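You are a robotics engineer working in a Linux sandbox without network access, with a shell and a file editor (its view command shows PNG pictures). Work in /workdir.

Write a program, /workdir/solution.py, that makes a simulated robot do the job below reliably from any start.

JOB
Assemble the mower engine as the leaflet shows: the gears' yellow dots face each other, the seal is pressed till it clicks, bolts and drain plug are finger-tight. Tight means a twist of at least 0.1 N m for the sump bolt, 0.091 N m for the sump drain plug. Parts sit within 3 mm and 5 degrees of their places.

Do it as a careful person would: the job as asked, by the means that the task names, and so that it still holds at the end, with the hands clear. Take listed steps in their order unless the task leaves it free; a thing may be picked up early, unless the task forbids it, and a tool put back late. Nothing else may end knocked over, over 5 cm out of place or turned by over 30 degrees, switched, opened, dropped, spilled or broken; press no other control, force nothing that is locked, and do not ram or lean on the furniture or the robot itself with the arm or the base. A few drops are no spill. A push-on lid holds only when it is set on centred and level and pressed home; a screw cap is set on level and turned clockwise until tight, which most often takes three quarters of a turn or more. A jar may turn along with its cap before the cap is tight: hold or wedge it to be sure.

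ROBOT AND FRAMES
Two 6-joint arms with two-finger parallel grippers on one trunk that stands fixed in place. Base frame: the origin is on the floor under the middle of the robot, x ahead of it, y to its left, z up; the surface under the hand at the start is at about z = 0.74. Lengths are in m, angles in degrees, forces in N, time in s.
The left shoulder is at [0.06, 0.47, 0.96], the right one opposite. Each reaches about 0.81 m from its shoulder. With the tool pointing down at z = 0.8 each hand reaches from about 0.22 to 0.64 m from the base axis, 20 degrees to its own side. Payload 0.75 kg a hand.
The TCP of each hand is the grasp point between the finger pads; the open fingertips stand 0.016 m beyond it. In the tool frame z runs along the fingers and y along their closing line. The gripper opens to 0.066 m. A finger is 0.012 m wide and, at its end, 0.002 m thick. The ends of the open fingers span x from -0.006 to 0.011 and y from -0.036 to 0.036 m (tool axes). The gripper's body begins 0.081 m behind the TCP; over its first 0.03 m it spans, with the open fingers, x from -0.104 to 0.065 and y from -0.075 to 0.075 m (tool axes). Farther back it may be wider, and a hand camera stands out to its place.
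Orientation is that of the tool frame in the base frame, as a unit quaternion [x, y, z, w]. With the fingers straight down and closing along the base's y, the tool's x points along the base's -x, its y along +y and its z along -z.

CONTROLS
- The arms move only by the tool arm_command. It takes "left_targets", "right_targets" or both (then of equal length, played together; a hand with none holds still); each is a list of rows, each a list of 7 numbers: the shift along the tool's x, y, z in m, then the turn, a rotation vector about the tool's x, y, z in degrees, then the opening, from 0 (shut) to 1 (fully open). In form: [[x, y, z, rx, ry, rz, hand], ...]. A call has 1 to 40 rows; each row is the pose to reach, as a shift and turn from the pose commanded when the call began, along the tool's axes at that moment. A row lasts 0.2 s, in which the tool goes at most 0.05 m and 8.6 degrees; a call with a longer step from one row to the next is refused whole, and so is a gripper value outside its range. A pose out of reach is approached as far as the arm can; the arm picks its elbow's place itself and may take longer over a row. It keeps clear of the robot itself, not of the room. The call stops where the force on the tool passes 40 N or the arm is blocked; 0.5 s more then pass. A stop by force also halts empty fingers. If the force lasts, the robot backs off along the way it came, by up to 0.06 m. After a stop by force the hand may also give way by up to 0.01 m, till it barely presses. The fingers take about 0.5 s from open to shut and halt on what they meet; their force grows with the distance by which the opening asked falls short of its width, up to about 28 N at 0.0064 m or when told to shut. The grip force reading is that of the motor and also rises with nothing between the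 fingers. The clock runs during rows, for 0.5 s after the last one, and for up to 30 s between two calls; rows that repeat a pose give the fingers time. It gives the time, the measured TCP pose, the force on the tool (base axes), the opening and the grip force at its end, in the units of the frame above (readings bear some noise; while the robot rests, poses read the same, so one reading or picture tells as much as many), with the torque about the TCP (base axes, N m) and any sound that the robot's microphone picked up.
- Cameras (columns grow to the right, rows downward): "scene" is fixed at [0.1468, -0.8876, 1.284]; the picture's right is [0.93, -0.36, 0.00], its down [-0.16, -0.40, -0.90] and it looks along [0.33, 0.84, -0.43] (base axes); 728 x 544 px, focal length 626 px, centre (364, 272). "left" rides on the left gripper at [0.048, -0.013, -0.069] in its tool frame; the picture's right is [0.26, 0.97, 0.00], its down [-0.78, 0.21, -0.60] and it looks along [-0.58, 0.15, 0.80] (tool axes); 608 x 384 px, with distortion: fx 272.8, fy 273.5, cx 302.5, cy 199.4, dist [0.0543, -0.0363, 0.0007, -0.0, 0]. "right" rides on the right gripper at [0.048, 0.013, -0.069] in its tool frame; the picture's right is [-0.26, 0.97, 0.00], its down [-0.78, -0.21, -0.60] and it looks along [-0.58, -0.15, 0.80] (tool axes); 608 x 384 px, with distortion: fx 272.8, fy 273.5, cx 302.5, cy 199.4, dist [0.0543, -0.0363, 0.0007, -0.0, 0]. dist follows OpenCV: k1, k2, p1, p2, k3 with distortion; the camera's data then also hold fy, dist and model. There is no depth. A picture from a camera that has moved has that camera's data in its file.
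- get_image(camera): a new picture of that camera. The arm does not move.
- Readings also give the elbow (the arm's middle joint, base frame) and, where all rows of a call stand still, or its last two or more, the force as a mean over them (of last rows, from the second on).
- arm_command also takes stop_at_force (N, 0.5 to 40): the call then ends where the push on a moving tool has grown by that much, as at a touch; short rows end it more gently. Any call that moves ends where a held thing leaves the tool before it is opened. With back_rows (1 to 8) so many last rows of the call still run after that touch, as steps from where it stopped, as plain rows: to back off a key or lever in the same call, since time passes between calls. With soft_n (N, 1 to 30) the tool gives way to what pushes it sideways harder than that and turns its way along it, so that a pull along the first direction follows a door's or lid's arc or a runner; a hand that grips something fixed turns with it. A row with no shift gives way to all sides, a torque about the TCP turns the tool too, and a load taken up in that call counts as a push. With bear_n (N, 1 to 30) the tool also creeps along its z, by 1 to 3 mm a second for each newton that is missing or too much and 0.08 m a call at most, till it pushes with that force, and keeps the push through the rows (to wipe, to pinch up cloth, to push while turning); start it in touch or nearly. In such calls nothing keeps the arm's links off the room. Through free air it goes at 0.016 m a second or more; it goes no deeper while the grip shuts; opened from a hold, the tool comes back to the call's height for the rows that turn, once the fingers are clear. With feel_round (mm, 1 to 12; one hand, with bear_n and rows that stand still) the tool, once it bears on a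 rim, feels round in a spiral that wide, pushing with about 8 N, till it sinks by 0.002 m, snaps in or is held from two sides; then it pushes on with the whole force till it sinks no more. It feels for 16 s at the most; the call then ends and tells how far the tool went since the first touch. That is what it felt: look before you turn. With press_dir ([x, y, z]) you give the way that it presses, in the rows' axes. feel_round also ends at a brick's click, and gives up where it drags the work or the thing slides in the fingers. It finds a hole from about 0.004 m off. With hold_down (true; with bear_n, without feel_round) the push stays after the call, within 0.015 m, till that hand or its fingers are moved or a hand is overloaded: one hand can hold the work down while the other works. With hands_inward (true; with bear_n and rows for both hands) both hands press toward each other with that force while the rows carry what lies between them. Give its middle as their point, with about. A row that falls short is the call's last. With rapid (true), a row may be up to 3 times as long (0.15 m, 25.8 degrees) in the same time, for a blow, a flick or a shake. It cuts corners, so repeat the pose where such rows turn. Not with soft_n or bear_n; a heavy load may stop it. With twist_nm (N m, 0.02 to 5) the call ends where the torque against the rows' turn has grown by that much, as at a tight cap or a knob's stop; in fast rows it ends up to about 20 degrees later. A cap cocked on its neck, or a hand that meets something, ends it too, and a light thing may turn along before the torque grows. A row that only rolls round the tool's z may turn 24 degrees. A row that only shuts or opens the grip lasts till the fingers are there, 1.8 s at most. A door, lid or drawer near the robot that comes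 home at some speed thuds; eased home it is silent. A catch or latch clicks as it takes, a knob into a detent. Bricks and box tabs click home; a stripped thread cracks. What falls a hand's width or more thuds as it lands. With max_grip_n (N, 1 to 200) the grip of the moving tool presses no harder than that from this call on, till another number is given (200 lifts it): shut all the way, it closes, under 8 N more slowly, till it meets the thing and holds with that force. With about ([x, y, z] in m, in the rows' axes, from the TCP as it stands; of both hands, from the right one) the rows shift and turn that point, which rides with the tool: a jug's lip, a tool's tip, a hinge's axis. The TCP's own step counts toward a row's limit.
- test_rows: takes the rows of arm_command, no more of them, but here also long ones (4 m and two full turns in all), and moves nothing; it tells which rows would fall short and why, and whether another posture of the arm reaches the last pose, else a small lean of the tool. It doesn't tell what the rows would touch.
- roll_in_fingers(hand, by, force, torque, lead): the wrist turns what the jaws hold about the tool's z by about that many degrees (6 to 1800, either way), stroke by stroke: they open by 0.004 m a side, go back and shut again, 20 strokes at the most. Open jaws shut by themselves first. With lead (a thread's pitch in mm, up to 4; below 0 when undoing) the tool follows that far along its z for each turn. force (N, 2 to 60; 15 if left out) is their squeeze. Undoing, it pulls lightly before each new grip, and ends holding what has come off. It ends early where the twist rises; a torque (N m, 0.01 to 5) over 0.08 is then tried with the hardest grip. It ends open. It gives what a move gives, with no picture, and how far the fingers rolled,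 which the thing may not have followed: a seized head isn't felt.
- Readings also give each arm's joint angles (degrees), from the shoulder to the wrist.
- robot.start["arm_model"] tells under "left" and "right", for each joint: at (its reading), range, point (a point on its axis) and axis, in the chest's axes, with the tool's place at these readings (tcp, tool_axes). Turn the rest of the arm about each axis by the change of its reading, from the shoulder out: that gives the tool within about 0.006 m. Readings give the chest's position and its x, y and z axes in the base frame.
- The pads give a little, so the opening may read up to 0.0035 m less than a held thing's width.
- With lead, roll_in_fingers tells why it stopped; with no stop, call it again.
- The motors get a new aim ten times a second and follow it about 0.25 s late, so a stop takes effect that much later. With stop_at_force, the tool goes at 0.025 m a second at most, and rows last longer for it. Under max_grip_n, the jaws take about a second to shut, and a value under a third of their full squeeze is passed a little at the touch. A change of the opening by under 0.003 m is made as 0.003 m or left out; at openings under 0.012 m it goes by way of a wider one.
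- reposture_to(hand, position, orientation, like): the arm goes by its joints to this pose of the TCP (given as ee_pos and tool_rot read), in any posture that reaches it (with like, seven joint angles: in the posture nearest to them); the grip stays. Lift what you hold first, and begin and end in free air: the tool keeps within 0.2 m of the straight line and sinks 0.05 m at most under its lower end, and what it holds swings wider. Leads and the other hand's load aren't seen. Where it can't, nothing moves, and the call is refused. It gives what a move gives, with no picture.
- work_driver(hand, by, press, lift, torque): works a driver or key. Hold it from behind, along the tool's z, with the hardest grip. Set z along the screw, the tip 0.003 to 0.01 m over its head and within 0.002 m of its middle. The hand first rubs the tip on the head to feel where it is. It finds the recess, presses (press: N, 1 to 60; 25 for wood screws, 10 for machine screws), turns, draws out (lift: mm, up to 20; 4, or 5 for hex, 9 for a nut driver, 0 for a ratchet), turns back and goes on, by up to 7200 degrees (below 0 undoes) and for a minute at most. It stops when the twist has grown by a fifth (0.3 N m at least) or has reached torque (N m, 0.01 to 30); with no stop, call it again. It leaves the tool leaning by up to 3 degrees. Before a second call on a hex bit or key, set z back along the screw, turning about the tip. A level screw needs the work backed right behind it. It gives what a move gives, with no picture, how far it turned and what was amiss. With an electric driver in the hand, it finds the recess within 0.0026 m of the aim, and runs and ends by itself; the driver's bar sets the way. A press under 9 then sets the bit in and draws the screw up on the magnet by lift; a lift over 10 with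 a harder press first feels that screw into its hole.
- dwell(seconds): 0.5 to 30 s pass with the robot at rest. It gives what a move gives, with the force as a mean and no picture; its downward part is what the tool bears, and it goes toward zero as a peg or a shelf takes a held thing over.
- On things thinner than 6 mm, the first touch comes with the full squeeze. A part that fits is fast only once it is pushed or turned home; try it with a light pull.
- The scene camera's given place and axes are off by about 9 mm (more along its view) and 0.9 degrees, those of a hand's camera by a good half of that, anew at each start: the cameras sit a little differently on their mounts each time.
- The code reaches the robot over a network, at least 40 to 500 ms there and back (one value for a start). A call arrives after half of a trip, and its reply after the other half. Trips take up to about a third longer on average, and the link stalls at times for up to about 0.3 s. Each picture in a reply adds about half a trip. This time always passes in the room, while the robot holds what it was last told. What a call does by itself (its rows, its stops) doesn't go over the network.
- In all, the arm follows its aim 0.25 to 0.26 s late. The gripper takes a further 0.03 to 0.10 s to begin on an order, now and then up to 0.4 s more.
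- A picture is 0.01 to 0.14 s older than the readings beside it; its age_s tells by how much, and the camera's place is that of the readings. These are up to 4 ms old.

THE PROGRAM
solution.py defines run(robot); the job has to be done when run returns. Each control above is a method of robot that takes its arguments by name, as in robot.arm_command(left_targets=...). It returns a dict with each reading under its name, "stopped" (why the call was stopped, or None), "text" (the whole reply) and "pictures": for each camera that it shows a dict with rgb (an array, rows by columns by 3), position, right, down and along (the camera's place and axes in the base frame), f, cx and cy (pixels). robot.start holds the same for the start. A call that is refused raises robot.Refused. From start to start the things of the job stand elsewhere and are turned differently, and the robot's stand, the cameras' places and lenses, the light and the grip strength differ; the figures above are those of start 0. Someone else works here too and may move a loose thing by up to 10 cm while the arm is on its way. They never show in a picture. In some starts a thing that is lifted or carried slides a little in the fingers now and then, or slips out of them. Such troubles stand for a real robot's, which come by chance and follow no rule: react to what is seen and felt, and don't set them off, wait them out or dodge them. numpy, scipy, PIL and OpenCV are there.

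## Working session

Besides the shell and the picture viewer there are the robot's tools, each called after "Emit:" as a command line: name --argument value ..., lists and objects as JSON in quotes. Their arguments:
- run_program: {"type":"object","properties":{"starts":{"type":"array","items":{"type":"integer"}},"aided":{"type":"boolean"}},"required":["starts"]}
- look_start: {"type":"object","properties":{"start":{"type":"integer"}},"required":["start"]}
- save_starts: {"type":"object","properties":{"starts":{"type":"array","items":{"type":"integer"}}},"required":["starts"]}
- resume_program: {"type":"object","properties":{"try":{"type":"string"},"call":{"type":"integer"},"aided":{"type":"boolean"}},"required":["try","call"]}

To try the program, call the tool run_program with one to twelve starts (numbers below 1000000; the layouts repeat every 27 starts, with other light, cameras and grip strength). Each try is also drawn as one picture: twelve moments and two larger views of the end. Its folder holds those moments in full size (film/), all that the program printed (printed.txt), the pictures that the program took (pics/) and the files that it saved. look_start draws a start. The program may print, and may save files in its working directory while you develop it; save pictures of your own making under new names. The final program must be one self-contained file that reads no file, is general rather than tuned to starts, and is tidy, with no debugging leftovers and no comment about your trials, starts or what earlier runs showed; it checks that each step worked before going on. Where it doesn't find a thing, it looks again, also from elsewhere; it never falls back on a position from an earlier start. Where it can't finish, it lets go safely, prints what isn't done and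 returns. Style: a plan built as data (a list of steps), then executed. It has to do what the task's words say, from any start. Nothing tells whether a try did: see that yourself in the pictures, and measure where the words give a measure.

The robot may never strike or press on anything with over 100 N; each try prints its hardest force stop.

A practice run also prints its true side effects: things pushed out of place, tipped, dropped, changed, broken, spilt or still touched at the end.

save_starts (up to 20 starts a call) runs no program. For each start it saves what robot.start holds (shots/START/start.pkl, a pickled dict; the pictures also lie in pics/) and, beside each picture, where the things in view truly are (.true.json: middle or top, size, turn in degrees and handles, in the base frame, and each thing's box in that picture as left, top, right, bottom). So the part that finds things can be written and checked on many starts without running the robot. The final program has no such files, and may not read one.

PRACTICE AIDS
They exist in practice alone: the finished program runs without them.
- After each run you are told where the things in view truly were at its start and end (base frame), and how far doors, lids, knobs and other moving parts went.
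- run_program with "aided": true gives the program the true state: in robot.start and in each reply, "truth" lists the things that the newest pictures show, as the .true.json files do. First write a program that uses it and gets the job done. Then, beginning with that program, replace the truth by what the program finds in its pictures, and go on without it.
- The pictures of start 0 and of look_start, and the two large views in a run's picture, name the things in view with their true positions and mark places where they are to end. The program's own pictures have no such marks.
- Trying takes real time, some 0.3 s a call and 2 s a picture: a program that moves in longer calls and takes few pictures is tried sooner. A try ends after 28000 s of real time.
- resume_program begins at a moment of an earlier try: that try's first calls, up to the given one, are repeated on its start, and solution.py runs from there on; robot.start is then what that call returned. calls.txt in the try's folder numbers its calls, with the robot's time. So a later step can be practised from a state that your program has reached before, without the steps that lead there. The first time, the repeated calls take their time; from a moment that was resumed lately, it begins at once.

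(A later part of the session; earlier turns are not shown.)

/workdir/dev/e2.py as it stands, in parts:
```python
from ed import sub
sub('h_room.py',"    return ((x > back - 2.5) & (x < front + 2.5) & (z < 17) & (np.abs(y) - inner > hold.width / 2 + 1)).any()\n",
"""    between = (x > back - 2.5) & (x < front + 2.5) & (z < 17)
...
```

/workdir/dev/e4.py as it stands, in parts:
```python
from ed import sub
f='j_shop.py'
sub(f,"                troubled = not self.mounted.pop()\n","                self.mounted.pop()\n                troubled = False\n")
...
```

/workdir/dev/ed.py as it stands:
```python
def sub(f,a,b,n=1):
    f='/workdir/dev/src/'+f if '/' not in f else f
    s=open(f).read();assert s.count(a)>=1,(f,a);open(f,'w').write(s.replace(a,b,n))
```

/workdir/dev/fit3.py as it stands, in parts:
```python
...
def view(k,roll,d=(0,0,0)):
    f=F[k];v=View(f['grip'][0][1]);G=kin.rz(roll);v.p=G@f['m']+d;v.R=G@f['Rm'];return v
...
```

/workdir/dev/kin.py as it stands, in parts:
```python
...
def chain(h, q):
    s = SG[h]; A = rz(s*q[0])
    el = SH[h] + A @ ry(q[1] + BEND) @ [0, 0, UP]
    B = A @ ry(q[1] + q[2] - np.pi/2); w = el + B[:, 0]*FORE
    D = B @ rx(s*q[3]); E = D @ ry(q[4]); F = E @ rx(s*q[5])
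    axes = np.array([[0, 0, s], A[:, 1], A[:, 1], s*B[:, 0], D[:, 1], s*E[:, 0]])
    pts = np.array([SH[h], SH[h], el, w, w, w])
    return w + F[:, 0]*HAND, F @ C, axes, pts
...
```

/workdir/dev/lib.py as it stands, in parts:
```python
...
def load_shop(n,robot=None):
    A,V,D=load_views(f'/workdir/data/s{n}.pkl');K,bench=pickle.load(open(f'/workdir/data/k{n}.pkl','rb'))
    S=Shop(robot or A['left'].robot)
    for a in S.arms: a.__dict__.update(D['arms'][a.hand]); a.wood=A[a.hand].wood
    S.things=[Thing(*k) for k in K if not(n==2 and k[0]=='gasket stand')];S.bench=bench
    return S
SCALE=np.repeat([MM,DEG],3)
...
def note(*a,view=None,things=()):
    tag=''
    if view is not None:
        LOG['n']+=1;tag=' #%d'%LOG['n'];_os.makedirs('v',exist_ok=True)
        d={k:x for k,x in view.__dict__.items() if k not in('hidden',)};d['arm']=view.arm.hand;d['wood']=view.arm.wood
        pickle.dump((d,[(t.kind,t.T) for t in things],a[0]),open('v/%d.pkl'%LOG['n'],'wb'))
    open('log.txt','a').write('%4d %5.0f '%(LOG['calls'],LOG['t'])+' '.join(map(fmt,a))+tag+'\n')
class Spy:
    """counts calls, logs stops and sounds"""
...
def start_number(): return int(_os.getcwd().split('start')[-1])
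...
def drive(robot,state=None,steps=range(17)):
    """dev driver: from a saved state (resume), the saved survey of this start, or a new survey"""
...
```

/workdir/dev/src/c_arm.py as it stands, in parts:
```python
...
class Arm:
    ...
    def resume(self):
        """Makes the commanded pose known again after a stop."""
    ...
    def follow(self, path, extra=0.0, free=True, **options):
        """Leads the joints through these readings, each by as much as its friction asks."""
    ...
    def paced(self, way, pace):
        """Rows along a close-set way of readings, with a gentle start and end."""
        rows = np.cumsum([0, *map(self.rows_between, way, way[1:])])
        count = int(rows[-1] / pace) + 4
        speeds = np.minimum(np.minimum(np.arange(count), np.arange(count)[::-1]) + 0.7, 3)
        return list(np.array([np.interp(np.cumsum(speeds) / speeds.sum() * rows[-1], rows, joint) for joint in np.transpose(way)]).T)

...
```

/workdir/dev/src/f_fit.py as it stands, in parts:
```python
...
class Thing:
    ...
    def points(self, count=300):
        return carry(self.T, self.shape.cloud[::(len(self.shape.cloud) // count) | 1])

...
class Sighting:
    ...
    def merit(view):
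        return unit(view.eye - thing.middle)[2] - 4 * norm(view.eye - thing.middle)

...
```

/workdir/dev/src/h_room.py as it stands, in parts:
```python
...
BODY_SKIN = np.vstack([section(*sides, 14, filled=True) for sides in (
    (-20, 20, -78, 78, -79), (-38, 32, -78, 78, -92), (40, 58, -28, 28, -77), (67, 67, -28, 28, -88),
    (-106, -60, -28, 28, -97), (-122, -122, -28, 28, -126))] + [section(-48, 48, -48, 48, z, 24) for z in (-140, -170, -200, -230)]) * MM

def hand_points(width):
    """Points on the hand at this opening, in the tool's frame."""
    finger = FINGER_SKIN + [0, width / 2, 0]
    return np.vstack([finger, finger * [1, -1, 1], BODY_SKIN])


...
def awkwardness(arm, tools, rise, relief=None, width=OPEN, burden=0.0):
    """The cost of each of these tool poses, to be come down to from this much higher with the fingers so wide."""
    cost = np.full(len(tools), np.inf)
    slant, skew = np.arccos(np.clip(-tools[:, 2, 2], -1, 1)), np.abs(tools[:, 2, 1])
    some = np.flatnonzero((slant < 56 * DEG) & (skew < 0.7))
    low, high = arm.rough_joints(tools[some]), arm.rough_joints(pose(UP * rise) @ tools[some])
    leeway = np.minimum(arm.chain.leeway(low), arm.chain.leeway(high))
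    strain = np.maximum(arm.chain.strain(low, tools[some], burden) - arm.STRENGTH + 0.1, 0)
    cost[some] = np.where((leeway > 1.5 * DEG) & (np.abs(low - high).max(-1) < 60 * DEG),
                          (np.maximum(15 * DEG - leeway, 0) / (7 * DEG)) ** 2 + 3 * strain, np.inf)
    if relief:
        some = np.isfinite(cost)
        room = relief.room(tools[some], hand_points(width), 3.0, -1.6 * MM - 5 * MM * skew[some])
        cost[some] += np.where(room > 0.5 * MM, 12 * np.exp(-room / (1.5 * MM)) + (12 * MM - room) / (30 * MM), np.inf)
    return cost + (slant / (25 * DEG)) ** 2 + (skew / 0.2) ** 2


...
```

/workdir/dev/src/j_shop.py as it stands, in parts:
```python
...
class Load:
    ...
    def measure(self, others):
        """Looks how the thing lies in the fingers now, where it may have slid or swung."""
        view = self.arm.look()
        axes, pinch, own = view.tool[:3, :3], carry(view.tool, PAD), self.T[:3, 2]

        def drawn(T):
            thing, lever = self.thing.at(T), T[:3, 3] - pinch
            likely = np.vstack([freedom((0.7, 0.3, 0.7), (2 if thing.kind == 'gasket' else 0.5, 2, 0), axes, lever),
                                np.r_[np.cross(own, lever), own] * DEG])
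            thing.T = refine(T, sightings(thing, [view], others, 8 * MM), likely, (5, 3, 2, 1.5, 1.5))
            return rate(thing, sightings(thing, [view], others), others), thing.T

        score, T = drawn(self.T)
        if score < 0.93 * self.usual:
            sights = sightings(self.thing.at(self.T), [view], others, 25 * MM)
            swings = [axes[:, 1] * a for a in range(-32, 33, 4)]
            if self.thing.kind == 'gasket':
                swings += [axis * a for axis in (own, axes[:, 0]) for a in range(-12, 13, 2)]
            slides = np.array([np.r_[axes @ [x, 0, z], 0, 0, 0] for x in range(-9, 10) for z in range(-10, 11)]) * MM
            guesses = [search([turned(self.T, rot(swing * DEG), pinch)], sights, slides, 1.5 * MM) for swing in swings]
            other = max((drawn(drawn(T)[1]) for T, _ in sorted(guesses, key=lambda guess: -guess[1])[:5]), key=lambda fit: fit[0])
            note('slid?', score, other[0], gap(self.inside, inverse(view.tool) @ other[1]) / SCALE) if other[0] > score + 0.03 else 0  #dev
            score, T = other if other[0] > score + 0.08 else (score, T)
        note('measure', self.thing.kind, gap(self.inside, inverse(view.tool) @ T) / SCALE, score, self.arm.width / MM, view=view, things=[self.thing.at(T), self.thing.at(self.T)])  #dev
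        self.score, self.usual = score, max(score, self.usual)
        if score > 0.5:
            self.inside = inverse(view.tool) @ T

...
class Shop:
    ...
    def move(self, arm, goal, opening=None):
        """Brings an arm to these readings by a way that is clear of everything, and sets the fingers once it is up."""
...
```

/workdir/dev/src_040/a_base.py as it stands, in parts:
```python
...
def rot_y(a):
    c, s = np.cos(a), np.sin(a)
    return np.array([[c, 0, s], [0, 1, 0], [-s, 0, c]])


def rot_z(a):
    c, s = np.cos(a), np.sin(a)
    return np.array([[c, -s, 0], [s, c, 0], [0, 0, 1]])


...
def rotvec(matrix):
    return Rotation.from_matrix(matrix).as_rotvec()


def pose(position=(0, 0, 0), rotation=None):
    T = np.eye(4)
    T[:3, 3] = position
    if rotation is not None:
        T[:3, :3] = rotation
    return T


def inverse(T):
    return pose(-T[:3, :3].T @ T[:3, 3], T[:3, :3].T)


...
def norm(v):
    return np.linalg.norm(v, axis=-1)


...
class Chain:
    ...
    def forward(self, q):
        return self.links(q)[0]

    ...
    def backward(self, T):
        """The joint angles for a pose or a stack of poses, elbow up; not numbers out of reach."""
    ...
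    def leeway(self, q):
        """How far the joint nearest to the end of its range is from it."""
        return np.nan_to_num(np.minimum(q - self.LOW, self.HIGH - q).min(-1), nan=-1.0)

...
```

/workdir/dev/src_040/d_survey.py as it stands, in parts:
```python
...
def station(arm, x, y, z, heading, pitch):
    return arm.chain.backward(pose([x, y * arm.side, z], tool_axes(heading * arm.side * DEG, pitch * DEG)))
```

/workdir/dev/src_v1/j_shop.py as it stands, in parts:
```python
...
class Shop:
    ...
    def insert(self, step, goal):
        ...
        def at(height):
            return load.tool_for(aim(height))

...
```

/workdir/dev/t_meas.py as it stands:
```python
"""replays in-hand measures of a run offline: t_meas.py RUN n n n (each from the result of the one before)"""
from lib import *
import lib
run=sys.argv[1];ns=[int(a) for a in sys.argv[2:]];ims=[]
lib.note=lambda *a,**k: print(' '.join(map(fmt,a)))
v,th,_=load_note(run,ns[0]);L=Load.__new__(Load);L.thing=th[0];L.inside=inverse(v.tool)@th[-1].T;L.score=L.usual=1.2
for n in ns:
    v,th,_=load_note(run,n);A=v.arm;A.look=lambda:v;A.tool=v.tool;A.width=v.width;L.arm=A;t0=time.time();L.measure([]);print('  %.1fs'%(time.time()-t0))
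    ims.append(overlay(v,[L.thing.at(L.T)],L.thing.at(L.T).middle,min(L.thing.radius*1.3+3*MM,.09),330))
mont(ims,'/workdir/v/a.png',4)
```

```bash
cd /workdir/dev; export OMP_NUM_THREADS=1; python - <<'E'
from ed import sub
sub('j_shop.py',"""        def drawn(T):
            thing, lever""","""        def merit(fit):
            \"\"\"The farther off a fit is, the better it has to be.\"\"\"
            moved = norm(self.thing.at(fit[1]).points(50) - self.thing.at(self.T).points(50)).mean()
            return fit[0] - min(moved / (16 * MM), 0.27)

        def drawn(T):
            thing, lever""")
sub('j_shop.py',"""            other = max((drawn(drawn(T)[1]) for T, _ in sorted(guesses, key=lambda guess: -guess[1])[:5]), key=lambda fit: fit[0])
            note('slid?', score, other[0], gap(self.inside, inverse(view.tool) @ other[1]) / SCALE) if other[0] > score + 0.03 else 0  #dev
            score, T = other if other[0] > score + 0.08 else (score, T)
""","""            fits = [drawn(drawn(guess)[1]) for guess, _ in sorted(guesses, key=lambda guess: -guess[1])[:5]]
            other = max(fits, key=lambda fit: fit[0])  #dev
            note('slid?', score, other[0], gap(self.inside, inverse(view.tool) @ other[1]) / SCALE) if other[0] > score + 0.1 else 0  #dev
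            score, T = max([(score, T), *fits], key=merit)
""")
sub('h_room.py',"""    cost[some] = np.where((leeway > 1.5 * DEG) & (np.abs(low - high).max(-1) < 60 * DEG),
                          (np.maximum(15 * DEG - leeway, 0) / (7 * DEG)) ** 2 + 3 * strain, np.inf)
""","""    off_trunk = (tools[some, 0, :3] @ BODY_SKIN.T).min(1) + tools[some, 0, 3] - TRUNK
    cost[some] = np.where((leeway > 1.5 * DEG) & (np.abs(low - high).max(-1) < 60 * DEG) & (off_trunk > 0),
                          (np.maximum(15 * DEG - leeway, 0) / (7 * DEG)) ** 2 + 3 * strain + 4 * np.exp(-off_trunk / (8 * MM)), np.inf)
""")
sub('h_room.py',"""

def hand_points(width):""","""# The hands keep ahead of this x, where the robot's own body begins.
TRUNK = 0.165


def hand_points(width):""")
E
python t_meas.py 041_start3 109 110 | grep -v "s$"; python t_meas.py 041_start1 62 63 64| grep -v "s$"
cat > x_body.py <<'E'
from lib import *
def body(robot):
    S=load_shop(start_number(),Spy(robot));rng=np.random.default_rng(start_number());out=[]
    for a in S.arms: a.resume(); a.follow(a.paced(np.linspace(a.q,station(a,*PARK),20),1.)+[station(a,*PARK)])
    for a in S.arms:
        q0=station(a,.42,-.25,.98,0,0);S.move(a,q0);a.resume();n=0;t0=time.time()
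        while n<260 and time.time()-t0<250:
            p=np.array([rng.uniform(.2,.36),a.side*rng.uniform(-.6,.2),rng.uniform(.755,.95)])
            R=rot_z(rng.uniform(0,7))@rot_y(rng.uniform(0,50)*DEG)@rot_z(rng.uniform(0,7))@np.diag([-1.,1,-1])
            q=a.chain.backward(pose(p,R))
            if a.chain.leeway(q)<2*DEG: continue
            way=a.aim+(q-a.aim)*(np.linspace(0,1,31)[1:,None]**.6);back=inverse(a.chain.forward(a.aim))
            rows=[[*map(float,T[:3,3]),*map(float,rotvec(T[:3,:3])/DEG),1.] for T in [back@a.chain.forward(x) for x in way]]
            try: r=robot.test_rows(**{a.hand+'_targets':rows})
            except robot.Refused as e: out.append((a.hand,way,'REF '+str(e)));n+=1;continue
            out.append((a.hand,way,r['text']));n+=1
        S.move(a,station(a,*PARK))
    pickle.dump(out,open('body.pkl','wb'))
E
cat > /workdir/solution.py <<'X'
import sys; sys.path.insert(0,'/workdir/dev')
import os; os.environ['OMP_NUM_THREADS']=os.environ['OPENBLAS_NUM_THREADS']='1'
from lib import *
def run(robot):
    n=start_number()
    if n==2:
        import x_body; x_body.body(robot)
    elif n in (12,5,3): drive(robot,None,[0,4,5,6,7,8])
    else: drive(robot,None,[6,7,8])
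X
python t_grip.py 4 2>&1 | tail -18 | cut -c1-140
```

```text
slid? 1.10 1.33 [1.8 0.5 0.4 -1.6 -0.5 -0.2]
measure bolt [1.8 0.5 0.4 -1.6 -0.5 -0.2] 1.33 11.90
measure bolt [-0.1 0.0 0.1 0.0 -0.6 0.0] 1.07 11.90
measure dowel [0.1 -0.0 -0.2 -0.1 -0.0 -0.0] 1.27 8.40
slid? 1.05 1.20 [3.8 0.2 3.8 -0.1 24.2 0.1]
measure dowel [0.1 0.0 0.3 0.1 0.1 0.0] 1.05 8.40
slid? 0.60 0.93 [-4.1 0.3 -3.3 -0.1 -14.4 -0.1]
measure dowel [-4.1 0.3 -3.3 -0.1 -14.4 -0.1] 0.93 8.60
4 bolt r5/10>r42/6 bolt l6(19,0)/11>l44/6 t26
```

Emit:
run_program --starts '[2,12,5,3,4,6,1,7]' --aided true

```text
start 2: the program ran to its end; ended at 63 s after 530 calls; force stops 0; side effects: none; picture: runs/042_start2/film.png
truly, at the start (base frame, m): timing gear middle [0.366, 0.011, 0.747], turned 128.0 degrees; camshaft middle [0.592, -0.572, 0.778], turned 169.0 degrees; governor gear middle [0.492, -0.551, 0.749], turned 103.0 degrees; governor sleeve middle [0.657, -0.268, 0.749], turned -7.0 degrees; thrust washer middle [0.468, -0.425, 0.741], turned -84.0 degrees; ball bearing middle [0.358, -0.104, 0.746], turned 103.0 degrees; dowel pin middle [0.468, -0.319, 0.75], turned 141.0 degrees; dowel pin middle [0.646, -0.129, 0.75], turned -119.0 degrees; sump gasket middle [0.457, 0.203, 0.755], turned -91.0 degrees; sump cover middle [0.669, 0.211, 0.76], turned -73.0 degrees; drive pulley middle [0.403, -0.397, 0.751], turned 83.0 degrees; oil seal middle [0.4, -0.237, 0.744], turned -160.0 degrees; sump drain plug middle [0.379, -0.297, 0.75], turned 109.0 degrees; sump bolt middle [0.71, -0.402, 0.746], turned -1.0 degrees; sump bolt middle [0.363, -0.495, 0.746], turned 129.0 degrees; sump bolt middle [0.511, -0.204, 0.747], turned 164.0 degrees
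truly, at the end (base frame, m): timing gear middle [0.366, 0.011, 0.747], turned 128.0 degrees; camshaft middle [0.592, -0.572, 0.778], turned 169.0 degrees; governor gear middle [0.492, -0.551, 0.749], turned 103.0 degrees; governor sleeve middle [0.657, -0.268, 0.749], turned -7.0 degrees; thrust washer middle [0.468, -0.425, 0.741], turned -84.0 degrees; ball bearing middle [0.358, -0.104, 0.746], turned 103.0 degrees; dowel pin middle [0.468, -0.319, 0.75], turned 141.0 degrees; dowel pin middle [0.646, -0.129, 0.75], turned -119.0 degrees; sump gasket middle [0.457, 0.203, 0.755], turned -91.0 degrees; sump cover middle [0.669, 0.211, 0.76], turned -73.0 degrees; drive pulley middle [0.403, -0.397, 0.751], turned 83.0 degrees; oil seal middle [0.4, -0.237, 0.744], turned -160.0 degrees; sump drain plug middle [0.379, -0.297, 0.75], turned 109.0 degrees; sump bolt middle [0.71, -0.402, 0.746], turned -1.0 degrees; sump bolt middle [0.363, -0.495, 0.746], turned 129.0 degrees; sump bolt middle [0.511, -0.204, 0.747], turned 164.0 degrees

start 12: the program ran to its end; ended at 465 s after 327 calls; force stops 0; side effects: none; picture: runs/042_start12/film.png
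truly, at the start (base frame, m): timing gear middle [0.315, 0.076, 0.747], turned -104.0 degrees; camshaft middle [0.451, -0.193, 0.769], turned 39.0 degrees; governor gear middle [0.592, -0.532, 0.749], turned 99.0 degrees; governor sleeve middle [0.362, -0.273, 0.749], turned -64.0 degrees; thrust washer middle [0.34, -0.193, 0.741], turned 47.0 degrees; ball bearing middle [0.619, -0.267, 0.746], turned -174.0 degrees; dowel pin middle [0.313, -0.14, 0.75], turned -167.0 degrees; dowel pin middle [0.664, -0.342, 0.75], turned -42.0 degrees; sump gasket middle [0.46, 0.202, 0.755], turned -75.0 degrees; sump cover middle [0.685, 0.273, 0.76], turned -79.0 degrees; drive pulley middle [0.322, -0.38, 0.751], turned -141.0 degrees; oil seal middle [0.309, -0.054, 0.744], turned 150.0 degrees; sump drain plug middle [0.619, -0.143, 0.75], turned 101.0 degrees; sump bolt middle [0.602, -0.333, 0.746], turned 17.0 degrees; sump bolt middle [0.671, -0.399, 0.747], turned 60.0 degrees; sump bolt middle [0.406, -0.315, 0.747], turned 87.0 degrees
truly, at the end (base frame, m): timing gear middle [0.445, -0.015, 0.809], turned -65.0 degrees; camshaft middle [0.451, -0.193, 0.769], turned 39.0 degrees; governor gear middle [0.592, -0.532, 0.749], turned 99.0 degrees; governor sleeve middle [0.362, -0.273, 0.749], turned -64.0 degrees; ball bearing middle [0.445, -0.015, 0.824], turned -122.0 degrees; dowel pin middle [0.442, -0.115, 0.813], turned -168.0 degrees; dowel pin middle [0.451, 0.044, 0.813], turned -12.0 degrees; sump gasket middle [0.446, -0.035, 0.813], turned -90.0 degrees; sump cover middle [0.685, 0.273, 0.76], turned -79.0 degrees; drive pulley middle [0.322, -0.38, 0.751], turned -141.0 degrees; oil seal middle [0.309, -0.054, 0.744], turned 150.0 degrees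; sump drain plug middle [0.619, -0.143, 0.75], turned 101.0 degrees; sump bolt middle [0.602, -0.333, 0.746], turned 17.0 degrees; sump bolt middle [0.671, -0.399, 0.747], turned 60.0 degrees; sump bolt middle [0.406, -0.315, 0.747], turned 87.0 degrees; sump bolt middle [0.444, -0.309, 0.747], turned 87.0 degrees

start 5: the program ran to its end; ended at 571 s after 380 calls; force stops 0; side effects: none; picture: runs/042_start5/film.png
truly, at the start (base frame, m): timing gear middle [0.601, -0.142, 0.747], turned 157.0 degrees; camshaft middle [0.554, -0.473, 0.778], turned -76.0 degrees; governor gear middle [0.366, -0.385, 0.749], turned 124.0 degrees; governor sleeve middle [0.312, -0.197, 0.749], turned 48.0 degrees; thrust washer middle [0.361, -0.204, 0.741], turned -53.0 degrees; ball bearing middle [0.326, -0.277, 0.746], turned -65.0 degrees; dowel pin middle [0.531, -0.162, 0.75], turned -13.0 degrees; dowel pin middle [0.451, -0.397, 0.754], turned 94.0 degrees; sump gasket middle [0.414, 0.235, 0.755], turned -125.0 degrees; sump cover middle [0.678, 0.283, 0.76], turned 149.0 degrees; drive pulley middle [0.453, -0.511, 0.751], turned -22.0 degrees; oil seal middle [0.674, -0.373, 0.744], turned 150.0 degrees; sump drain plug middle [0.654, -0.406, 0.75], turned 56.0 degrees; sump bolt middle [0.345, -0.137, 0.746], turned 154.0 degrees; sump bolt middle [0.316, 0.055, 0.747], turned -68.0 degrees; sump bolt middle [0.442, -0.22, 0.747], turned -92.0 degrees
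truly, at the end (base frame, m): timing gear middle [0.445, -0.015, 0.809], turned -65.0 degrees; camshaft middle [0.554, -0.473, 0.778], turned -76.0 degrees; governor gear middle [0.366, -0.385, 0.749], turned 124.0 degrees; governor sleeve middle [0.312, -0.197, 0.749], turned 48.0 degrees; ball bearing middle [0.445, -0.015, 0.824], turned -133.0 degrees; dowel pin middle [0.442, -0.115, 0.813], turned -106.0 degrees; dowel pin middle [0.451, 0.044, 0.813], turned -6.0 degrees; sump gasket middle [0.447, -0.035, 0.813], turned -90.0 degrees; sump cover middle [0.678, 0.283, 0.76], turned 149.0 degrees; drive pulley middle [0.453, -0.511, 0.751], turned -22.0 degrees; oil seal middle [0.674, -0.373, 0.744], turned 150.0 degrees; sump drain plug middle [0.654, -0.406, 0.75], turned 56.0 degrees; sump bolt middle [0.345, -0.137, 0.746], turned 154.0 degrees; sump bolt middle [0.316, 0.055, 0.747], turned -68.0 degrees; sump bolt middle [0.442, -0.22, 0.747], turned -92.0 degrees; sump bolt middle [0.35, -0.499, 0.747], turned -80.0 degrees
Trouble: the right arm does not reach.

start 3: the program ran to its end; ended at 667 s after 415 calls; force stops 1, the hardest at 40 N; side effects: none; picture: runs/042_start3/film.png
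truly, at the start (base frame, m): timing gear middle [0.431, -0.2, 0.747], turned -153.0 degrees; camshaft middle [0.643, -0.378, 0.778], turned 62.0 degrees; governor gear middle [0.609, -0.122, 0.749], turned 91.0 degrees; governor sleeve middle [0.516, -0.434, 0.749], turned 118.0 degrees; thrust washer middle [0.43, -0.125, 0.741], turned -10.0 degrees; ball bearing middle [0.534, 0.173, 0.746], turned -38.0 degrees; dowel pin middle [0.559, -0.444, 0.75], turned 126.0 degrees; dowel pin middle [0.401, -0.267, 0.75], turned -92.0 degrees; sump gasket middle [0.377, 0.305, 0.755], turned -84.0 degrees; sump cover middle [0.664, 0.33, 0.76], turned -114.0 degrees; drive pulley middle [0.327, -0.439, 0.751], turned 175.0 degrees; oil seal middle [0.317, -0.353, 0.744], turned -114.0 degrees; sump drain plug middle [0.337, -0.234, 0.75], turned 18.0 degrees; sump bolt middle [0.427, -0.329, 0.746], turned -43.0 degrees; sump bolt middle [0.452, 0.155, 0.746], turned -86.0 degrees; sump bolt middle [0.357, -0.162, 0.747], turned -169.0 degrees
truly, at the end (base frame, m): timing gear middle [0.445, 0.035, 0.809], turned -65.0 degrees; camshaft middle [0.643, -0.378, 0.778], turned 62.0 degrees; governor gear middle [0.609, -0.122, 0.749], turned 91.0 degrees; governor sleeve middle [0.516, -0.434, 0.749], turned 118.0 degrees; ball bearing middle [0.445, 0.035, 0.824], turned -66.0 degrees; dowel pin middle [0.451, 0.094, 0.813], turned 137.0 degrees; dowel pin middle [0.442, -0.065, 0.813], turned 88.0 degrees; sump gasket middle [0.447, 0.015, 0.813], turned -91.0 degrees; sump cover middle [0.664, 0.33, 0.76], turned -114.0 degrees; drive pulley middle [0.327, -0.439, 0.751], turned 175.0 degrees; oil seal middle [0.317, -0.353, 0.744], turned -114.0 degrees;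 sump drain plug middle [0.337, -0.234, 0.75], turned 18.0 degrees; sump bolt middle [0.427, -0.329, 0.746], turned -43.0 degrees; sump bolt middle [0.452, 0.155, 0.746], turned -86.0 degrees; sump bolt middle [0.357, -0.162, 0.747], turned -169.0 degrees; sump bolt middle [0.588, -0.049, 0.747], turned 58.0 degrees
Trouble: the left arm does not reach.
Trouble: the left arm was stopped on its way.
Trouble: the right arm does not reach.

start 4: the program ran to its end; ended at 209 s after 141 calls; force stops 0; side effects: none; picture: runs/042_start4/film.png
truly, at the start (base frame, m): timing gear middle [0.26, -0.108, 0.747], turned 165.0 degrees; camshaft middle [0.522, -0.57, 0.778], turned 16.0 degrees; governor gear middle [0.314, -0.467, 0.749], turned 124.0 degrees; governor sleeve middle [0.291, -0.554, 0.749], turned 112.0 degrees; thrust washer middle [0.389, -0.548, 0.741], turned 93.0 degrees; ball bearing middle [0.345, -0.343, 0.746], turned -87.0 degrees; dowel pin middle [0.264, -0.176, 0.75], turned 145.0 degrees; dowel pin middle [0.262, -0.252, 0.75], turned 12.0 degrees; sump gasket middle [0.339, 0.195, 0.755], turned -99.0 degrees; sump cover middle [0.558, 0.199, 0.76], turned -98.0 degrees; drive pulley middle [0.38, -0.256, 0.751], turned 173.0 degrees; oil seal middle [0.302, -0.233, 0.744], turned 6.0 degrees; sump drain plug middle [0.54, -0.153, 0.75], turned -6.0 degrees; sump bolt middle [0.46, 0.04, 0.746], turned 87.0 degrees; sump bolt middle [0.415, -0.332, 0.746], turned 117.0 degrees; sump bolt middle [0.594, -0.446, 0.747], turned -59.0 degrees
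truly, at the end (base frame, m): timing gear middle [0.26, -0.108, 0.747], turned 165.0 degrees; camshaft middle [0.522, -0.57, 0.778], turned 16.0 degrees; governor gear middle [0.314, -0.467, 0.749], turned 124.0 degrees; governor sleeve middle [0.291, -0.554, 0.749], turned 112.0 degrees; thrust washer middle [0.389, -0.548, 0.741], turned 93.0 degrees; ball bearing middle [0.345, -0.343, 0.746], turned -87.0 degrees; dowel pin middle [0.401, -0.006, 0.813], turned -95.0 degrees; dowel pin middle [0.392, -0.165, 0.813], turned -152.0 degrees; sump gasket middle [0.397, -0.086, 0.813], turned -90.0 degrees; sump cover middle [0.558, 0.199, 0.76], turned -98.0 degrees; drive pulley middle [0.38, -0.256, 0.751], turned 173.0 degrees; oil seal middle [0.302, -0.233, 0.744], turned 6.0 degrees; sump drain plug middle [0.54, -0.153, 0.75], turned -6.0 degrees; sump bolt middle [0.46, 0.04, 0.746], turned 87.0 degrees; sump bolt middle [0.415, -0.332, 0.746], turned 117.0 degrees; sump bolt middle [0.594, -0.446, 0.747], turned -59.0 degrees

start 6: the program ran to its end; ended at 968 s after 447 calls; force stops 0; side effects: none; picture: runs/042_start6/film.png
truly, at the start (base frame, m): timing gear middle [0.278, -0.077, 0.747], turned 128.0 degrees; camshaft middle [0.482, -0.058, 0.778], turned 109.0 degrees; governor gear middle [0.384, -0.101, 0.749], turned -48.0 degrees; governor sleeve middle [0.339, -0.381, 0.749], turned 82.0 degrees; thrust washer middle [0.352, -0.274, 0.741], turned 156.0 degrees; ball bearing middle [0.264, 0.163, 0.746], turned -12.0 degrees; dowel pin middle [0.531, -0.411, 0.75], turned -6.0 degrees; dowel pin middle [0.573, -0.027, 0.75], turned 175.0 degrees; sump gasket middle [0.377, 0.357, 0.755], turned -62.0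 degrees; sump cover middle [0.604, 0.337, 0.76], turned -173.0 degrees; drive pulley middle [0.29, -0.349, 0.751], turned 88.0 degrees; oil seal middle [0.703, -0.325, 0.744], turned 109.0 degrees; sump drain plug middle [0.48, -0.41, 0.75], turned 68.0 degrees; sump bolt middle [0.359, -0.421, 0.746], turned -147.0 degrees; sump bolt middle [0.485, -0.364, 0.746], turned -140.0 degrees; sump bolt middle [0.263, -0.151, 0.747], turned -120.0 degrees
truly, at the end (base frame, m): timing gear middle [0.278, -0.077, 0.747], turned 128.0 degrees; camshaft middle [0.482, -0.058, 0.778], turned 109.0 degrees; governor gear middle [0.384, -0.101, 0.749], turned -48.0 degrees; governor sleeve middle [0.339, -0.381, 0.749], turned 82.0 degrees; thrust washer middle [0.352, -0.274, 0.741], turned 156.0 degrees; ball bearing middle [0.264, 0.163, 0.746], turned -12.0 degrees; dowel pin middle [0.401, 0.144, 0.813], turned -166.0 degrees; dowel pin middle [0.396, -0.019, 0.817], turned -134.0 degrees; sump gasket middle [0.377, 0.357, 0.755], turned -62.0 degrees; sump cover middle [0.602, 0.34, 0.76], turned -179.0 degrees; drive pulley middle [0.29, -0.349, 0.751], turned 88.0 degrees; oil seal middle [0.703, -0.325, 0.744], turned 109.0 degrees; sump drain plug middle [0.48, -0.41, 0.75], turned 68.0 degrees; sump bolt middle [0.359, -0.421, 0.746], turned -147.0 degrees; sump bolt middle [0.485, -0.364, 0.746], turned -140.0 degrees; sump bolt middle [0.263, -0.151, 0.747], turned -120.0 degrees
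Trouble: the dowel does not show in its place.
Trouble: the dowel is not to be seen.
Trouble: the dowel is not where it was.
Trouble: no hand can bring the dowel to its place.
Trouble: the dowel is not to be seen.
failed 7 dowel the dowel could not be fitted

start 1: the program ran to its end; ended at 224 s after 144 calls; force stops 0; side effects: en gasket broken; picture: runs/042_start1/film.png
truly, at the start (base frame, m): timing gear middle [0.268, -0.02, 0.747], turned 146.0 degrees; camshaft middle [0.479, -0.296, 0.783], turned -35.0 degrees; governor gear middle [0.266, -0.188, 0.749], turned 84.0 degrees; governor sleeve middle [0.324, -0.109, 0.749], turned 46.0 degrees; thrust washer middle [0.394, -0.019, 0.741], turned 170.0 degrees; ball bearing middle [0.285, -0.327, 0.746], turned -164.0 degrees; dowel pin middle [0.655, -0.212, 0.75], turned -88.0 degrees; dowel pin middle [0.268, 0.037, 0.75], turned -26.0 degrees; sump gasket middle [0.347, 0.395, 0.755], turned -71.0 degrees; sump cover middle [0.592, 0.433, 0.76], turned 168.0 degrees; drive pulley middle [0.365, -0.357, 0.751], turned -158.0 degrees; oil seal middle [0.258, 0.113, 0.744], turned -28.0 degrees; sump drain plug middle [0.483, -0.041, 0.75], turned -172.0 degrees; sump bolt middle [0.537, -0.012, 0.747], turned -143.0 degrees; sump bolt middle [0.502, 0.209, 0.747], turned -70.0 degrees; sump bolt middle [0.552, 0.061, 0.747], turned 61.0 degrees
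truly, at the end (base frame, m): timing gear middle [0.268, -0.02, 0.747], turned 146.0 degrees; camshaft middle [0.479, -0.296, 0.783], turned -35.0 degrees; governor gear middle [0.266, -0.188, 0.749], turned 84.0 degrees; governor sleeve middle [0.324, -0.109, 0.749], turned 46.0 degrees; thrust washer middle [0.394, -0.019, 0.741], turned 170.0 degrees; ball bearing middle [0.285, -0.327, 0.746], turned -164.0 degrees; dowel pin middle [0.392, 0.035, 0.813], turned -12.0 degrees; dowel pin middle [0.401, 0.194, 0.813], turned -28.0 degrees; sump gasket middle [0.398, 0.114, 0.813], turned -90.0 degrees; sump cover middle [0.592, 0.433, 0.76], turned 168.0 degrees; drive pulley middle [0.365, -0.357, 0.751], turned -158.0 degrees; oil seal middle [0.258, 0.113, 0.744], turned -28.0 degrees; sump drain plug middle [0.483, -0.041, 0.75], turned -172.0 degrees; sump bolt middle [0.537, -0.012, 0.747], turned -143.0 degrees; sump bolt middle [0.502, 0.209, 0.747], turned -70.0 degrees; sump bolt middle [0.552, 0.061, 0.747], turned 61.0 degrees

start 7: the program ran to its end; ended at 256 s after 155 calls; force stops 0; side effects: none; picture: runs/042_start7/film.png
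truly, at the start (base frame, m): timing gear middle [0.618, -0.174, 0.747], turned -110.0 degrees; camshaft middle [0.564, -0.33, 0.778], turned 91.0 degrees; governor gear middle [0.322, -0.185, 0.749], turned -92.0 degrees; governor sleeve middle [0.431, -0.394, 0.749], turned -49.0 degrees; thrust washer middle [0.392, -0.131, 0.741], turned 80.0 degrees; ball bearing middle [0.314, 0.038, 0.746], turned -105.0 degrees; dowel pin middle [0.539, -0.408, 0.75], turned 111.0 degrees; dowel pin middle [0.357, -0.267, 0.75], turned -9.0 degrees; sump gasket middle [0.398, 0.311, 0.755], turned -93.0 degrees; sump cover middle [0.618, 0.372, 0.76], turned 98.0 degrees; drive pulley middle [0.318, -0.384, 0.751], turned 15.0 degrees; oil seal middle [0.422, -0.201, 0.744], turned 137.0 degrees; sump drain plug middle [0.309, -0.024, 0.75], turned 34.0 degrees; sump bolt middle [0.618, -0.025, 0.747], turned 128.0 degrees; sump bolt middle [0.645, -0.261, 0.747], turned -136.0 degrees; sump bolt middle [0.561, -0.033, 0.747], turned -131.0 degrees
truly, at the end (base frame, m): timing gear middle [0.618, -0.174, 0.747], turned -110.0 degrees; camshaft middle [0.564, -0.33, 0.778], turned 91.0 degrees; governor gear middle [0.322, -0.185, 0.749], turned -92.0 degrees; governor sleeve middle [0.431, -0.394, 0.749], turned -49.0 degrees; thrust washer middle [0.392, -0.131, 0.741], turned 80.0 degrees; ball bearing middle [0.314, 0.038, 0.746], turned -105.0 degrees; dowel pin middle [0.451, 0.144, 0.813], turned -148.0 degrees; dowel pin middle [0.441, -0.014, 0.813], turned -100.0 degrees; sump gasket middle [0.446, 0.065, 0.813], turned -90.0 degrees; sump cover middle [0.618, 0.372, 0.76], turned 98.0 degrees; drive pulley middle [0.318, -0.384, 0.751], turned 15.0 degrees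; oil seal middle [0.422, -0.201, 0.744], turned 137.0 degrees; sump drain plug middle [0.309, -0.024, 0.75], turned 34.0 degrees; sump bolt middle [0.618, -0.025, 0.747], turned 128.0 degrees; sump bolt middle [0.645, -0.261, 0.747], turned -136.0 degrees; sump bolt middle [0.372, -0.307, 0.747], turned 152.0 degrees
```

```bash
cd /workdir; wc -l dev/src/*.py; ls runs | tail -20
```

```text
   206 dev/src/a_base.py
   191 dev/src/b_camera.py
   275 dev/src/c_arm.py
    16 dev/src/d_survey.py
   266 dev/src/e_shapes.py
   185 dev/src/f_fit.py
   283 dev/src/g_find.py
   160 dev/src/h_room.py
   100 dev/src/i_plan.py
   574 dev/src/j_shop.py
  2256 total
038_start4
039_start4
040_start12
040_start3
040_start4
040_start6
041_start1
041_start12
041_start3
041_start4
041_start5
041_start6
042_start1
042_start12
042_start2
042_start3
042_start4
042_start5
042_start6
042_start7
```

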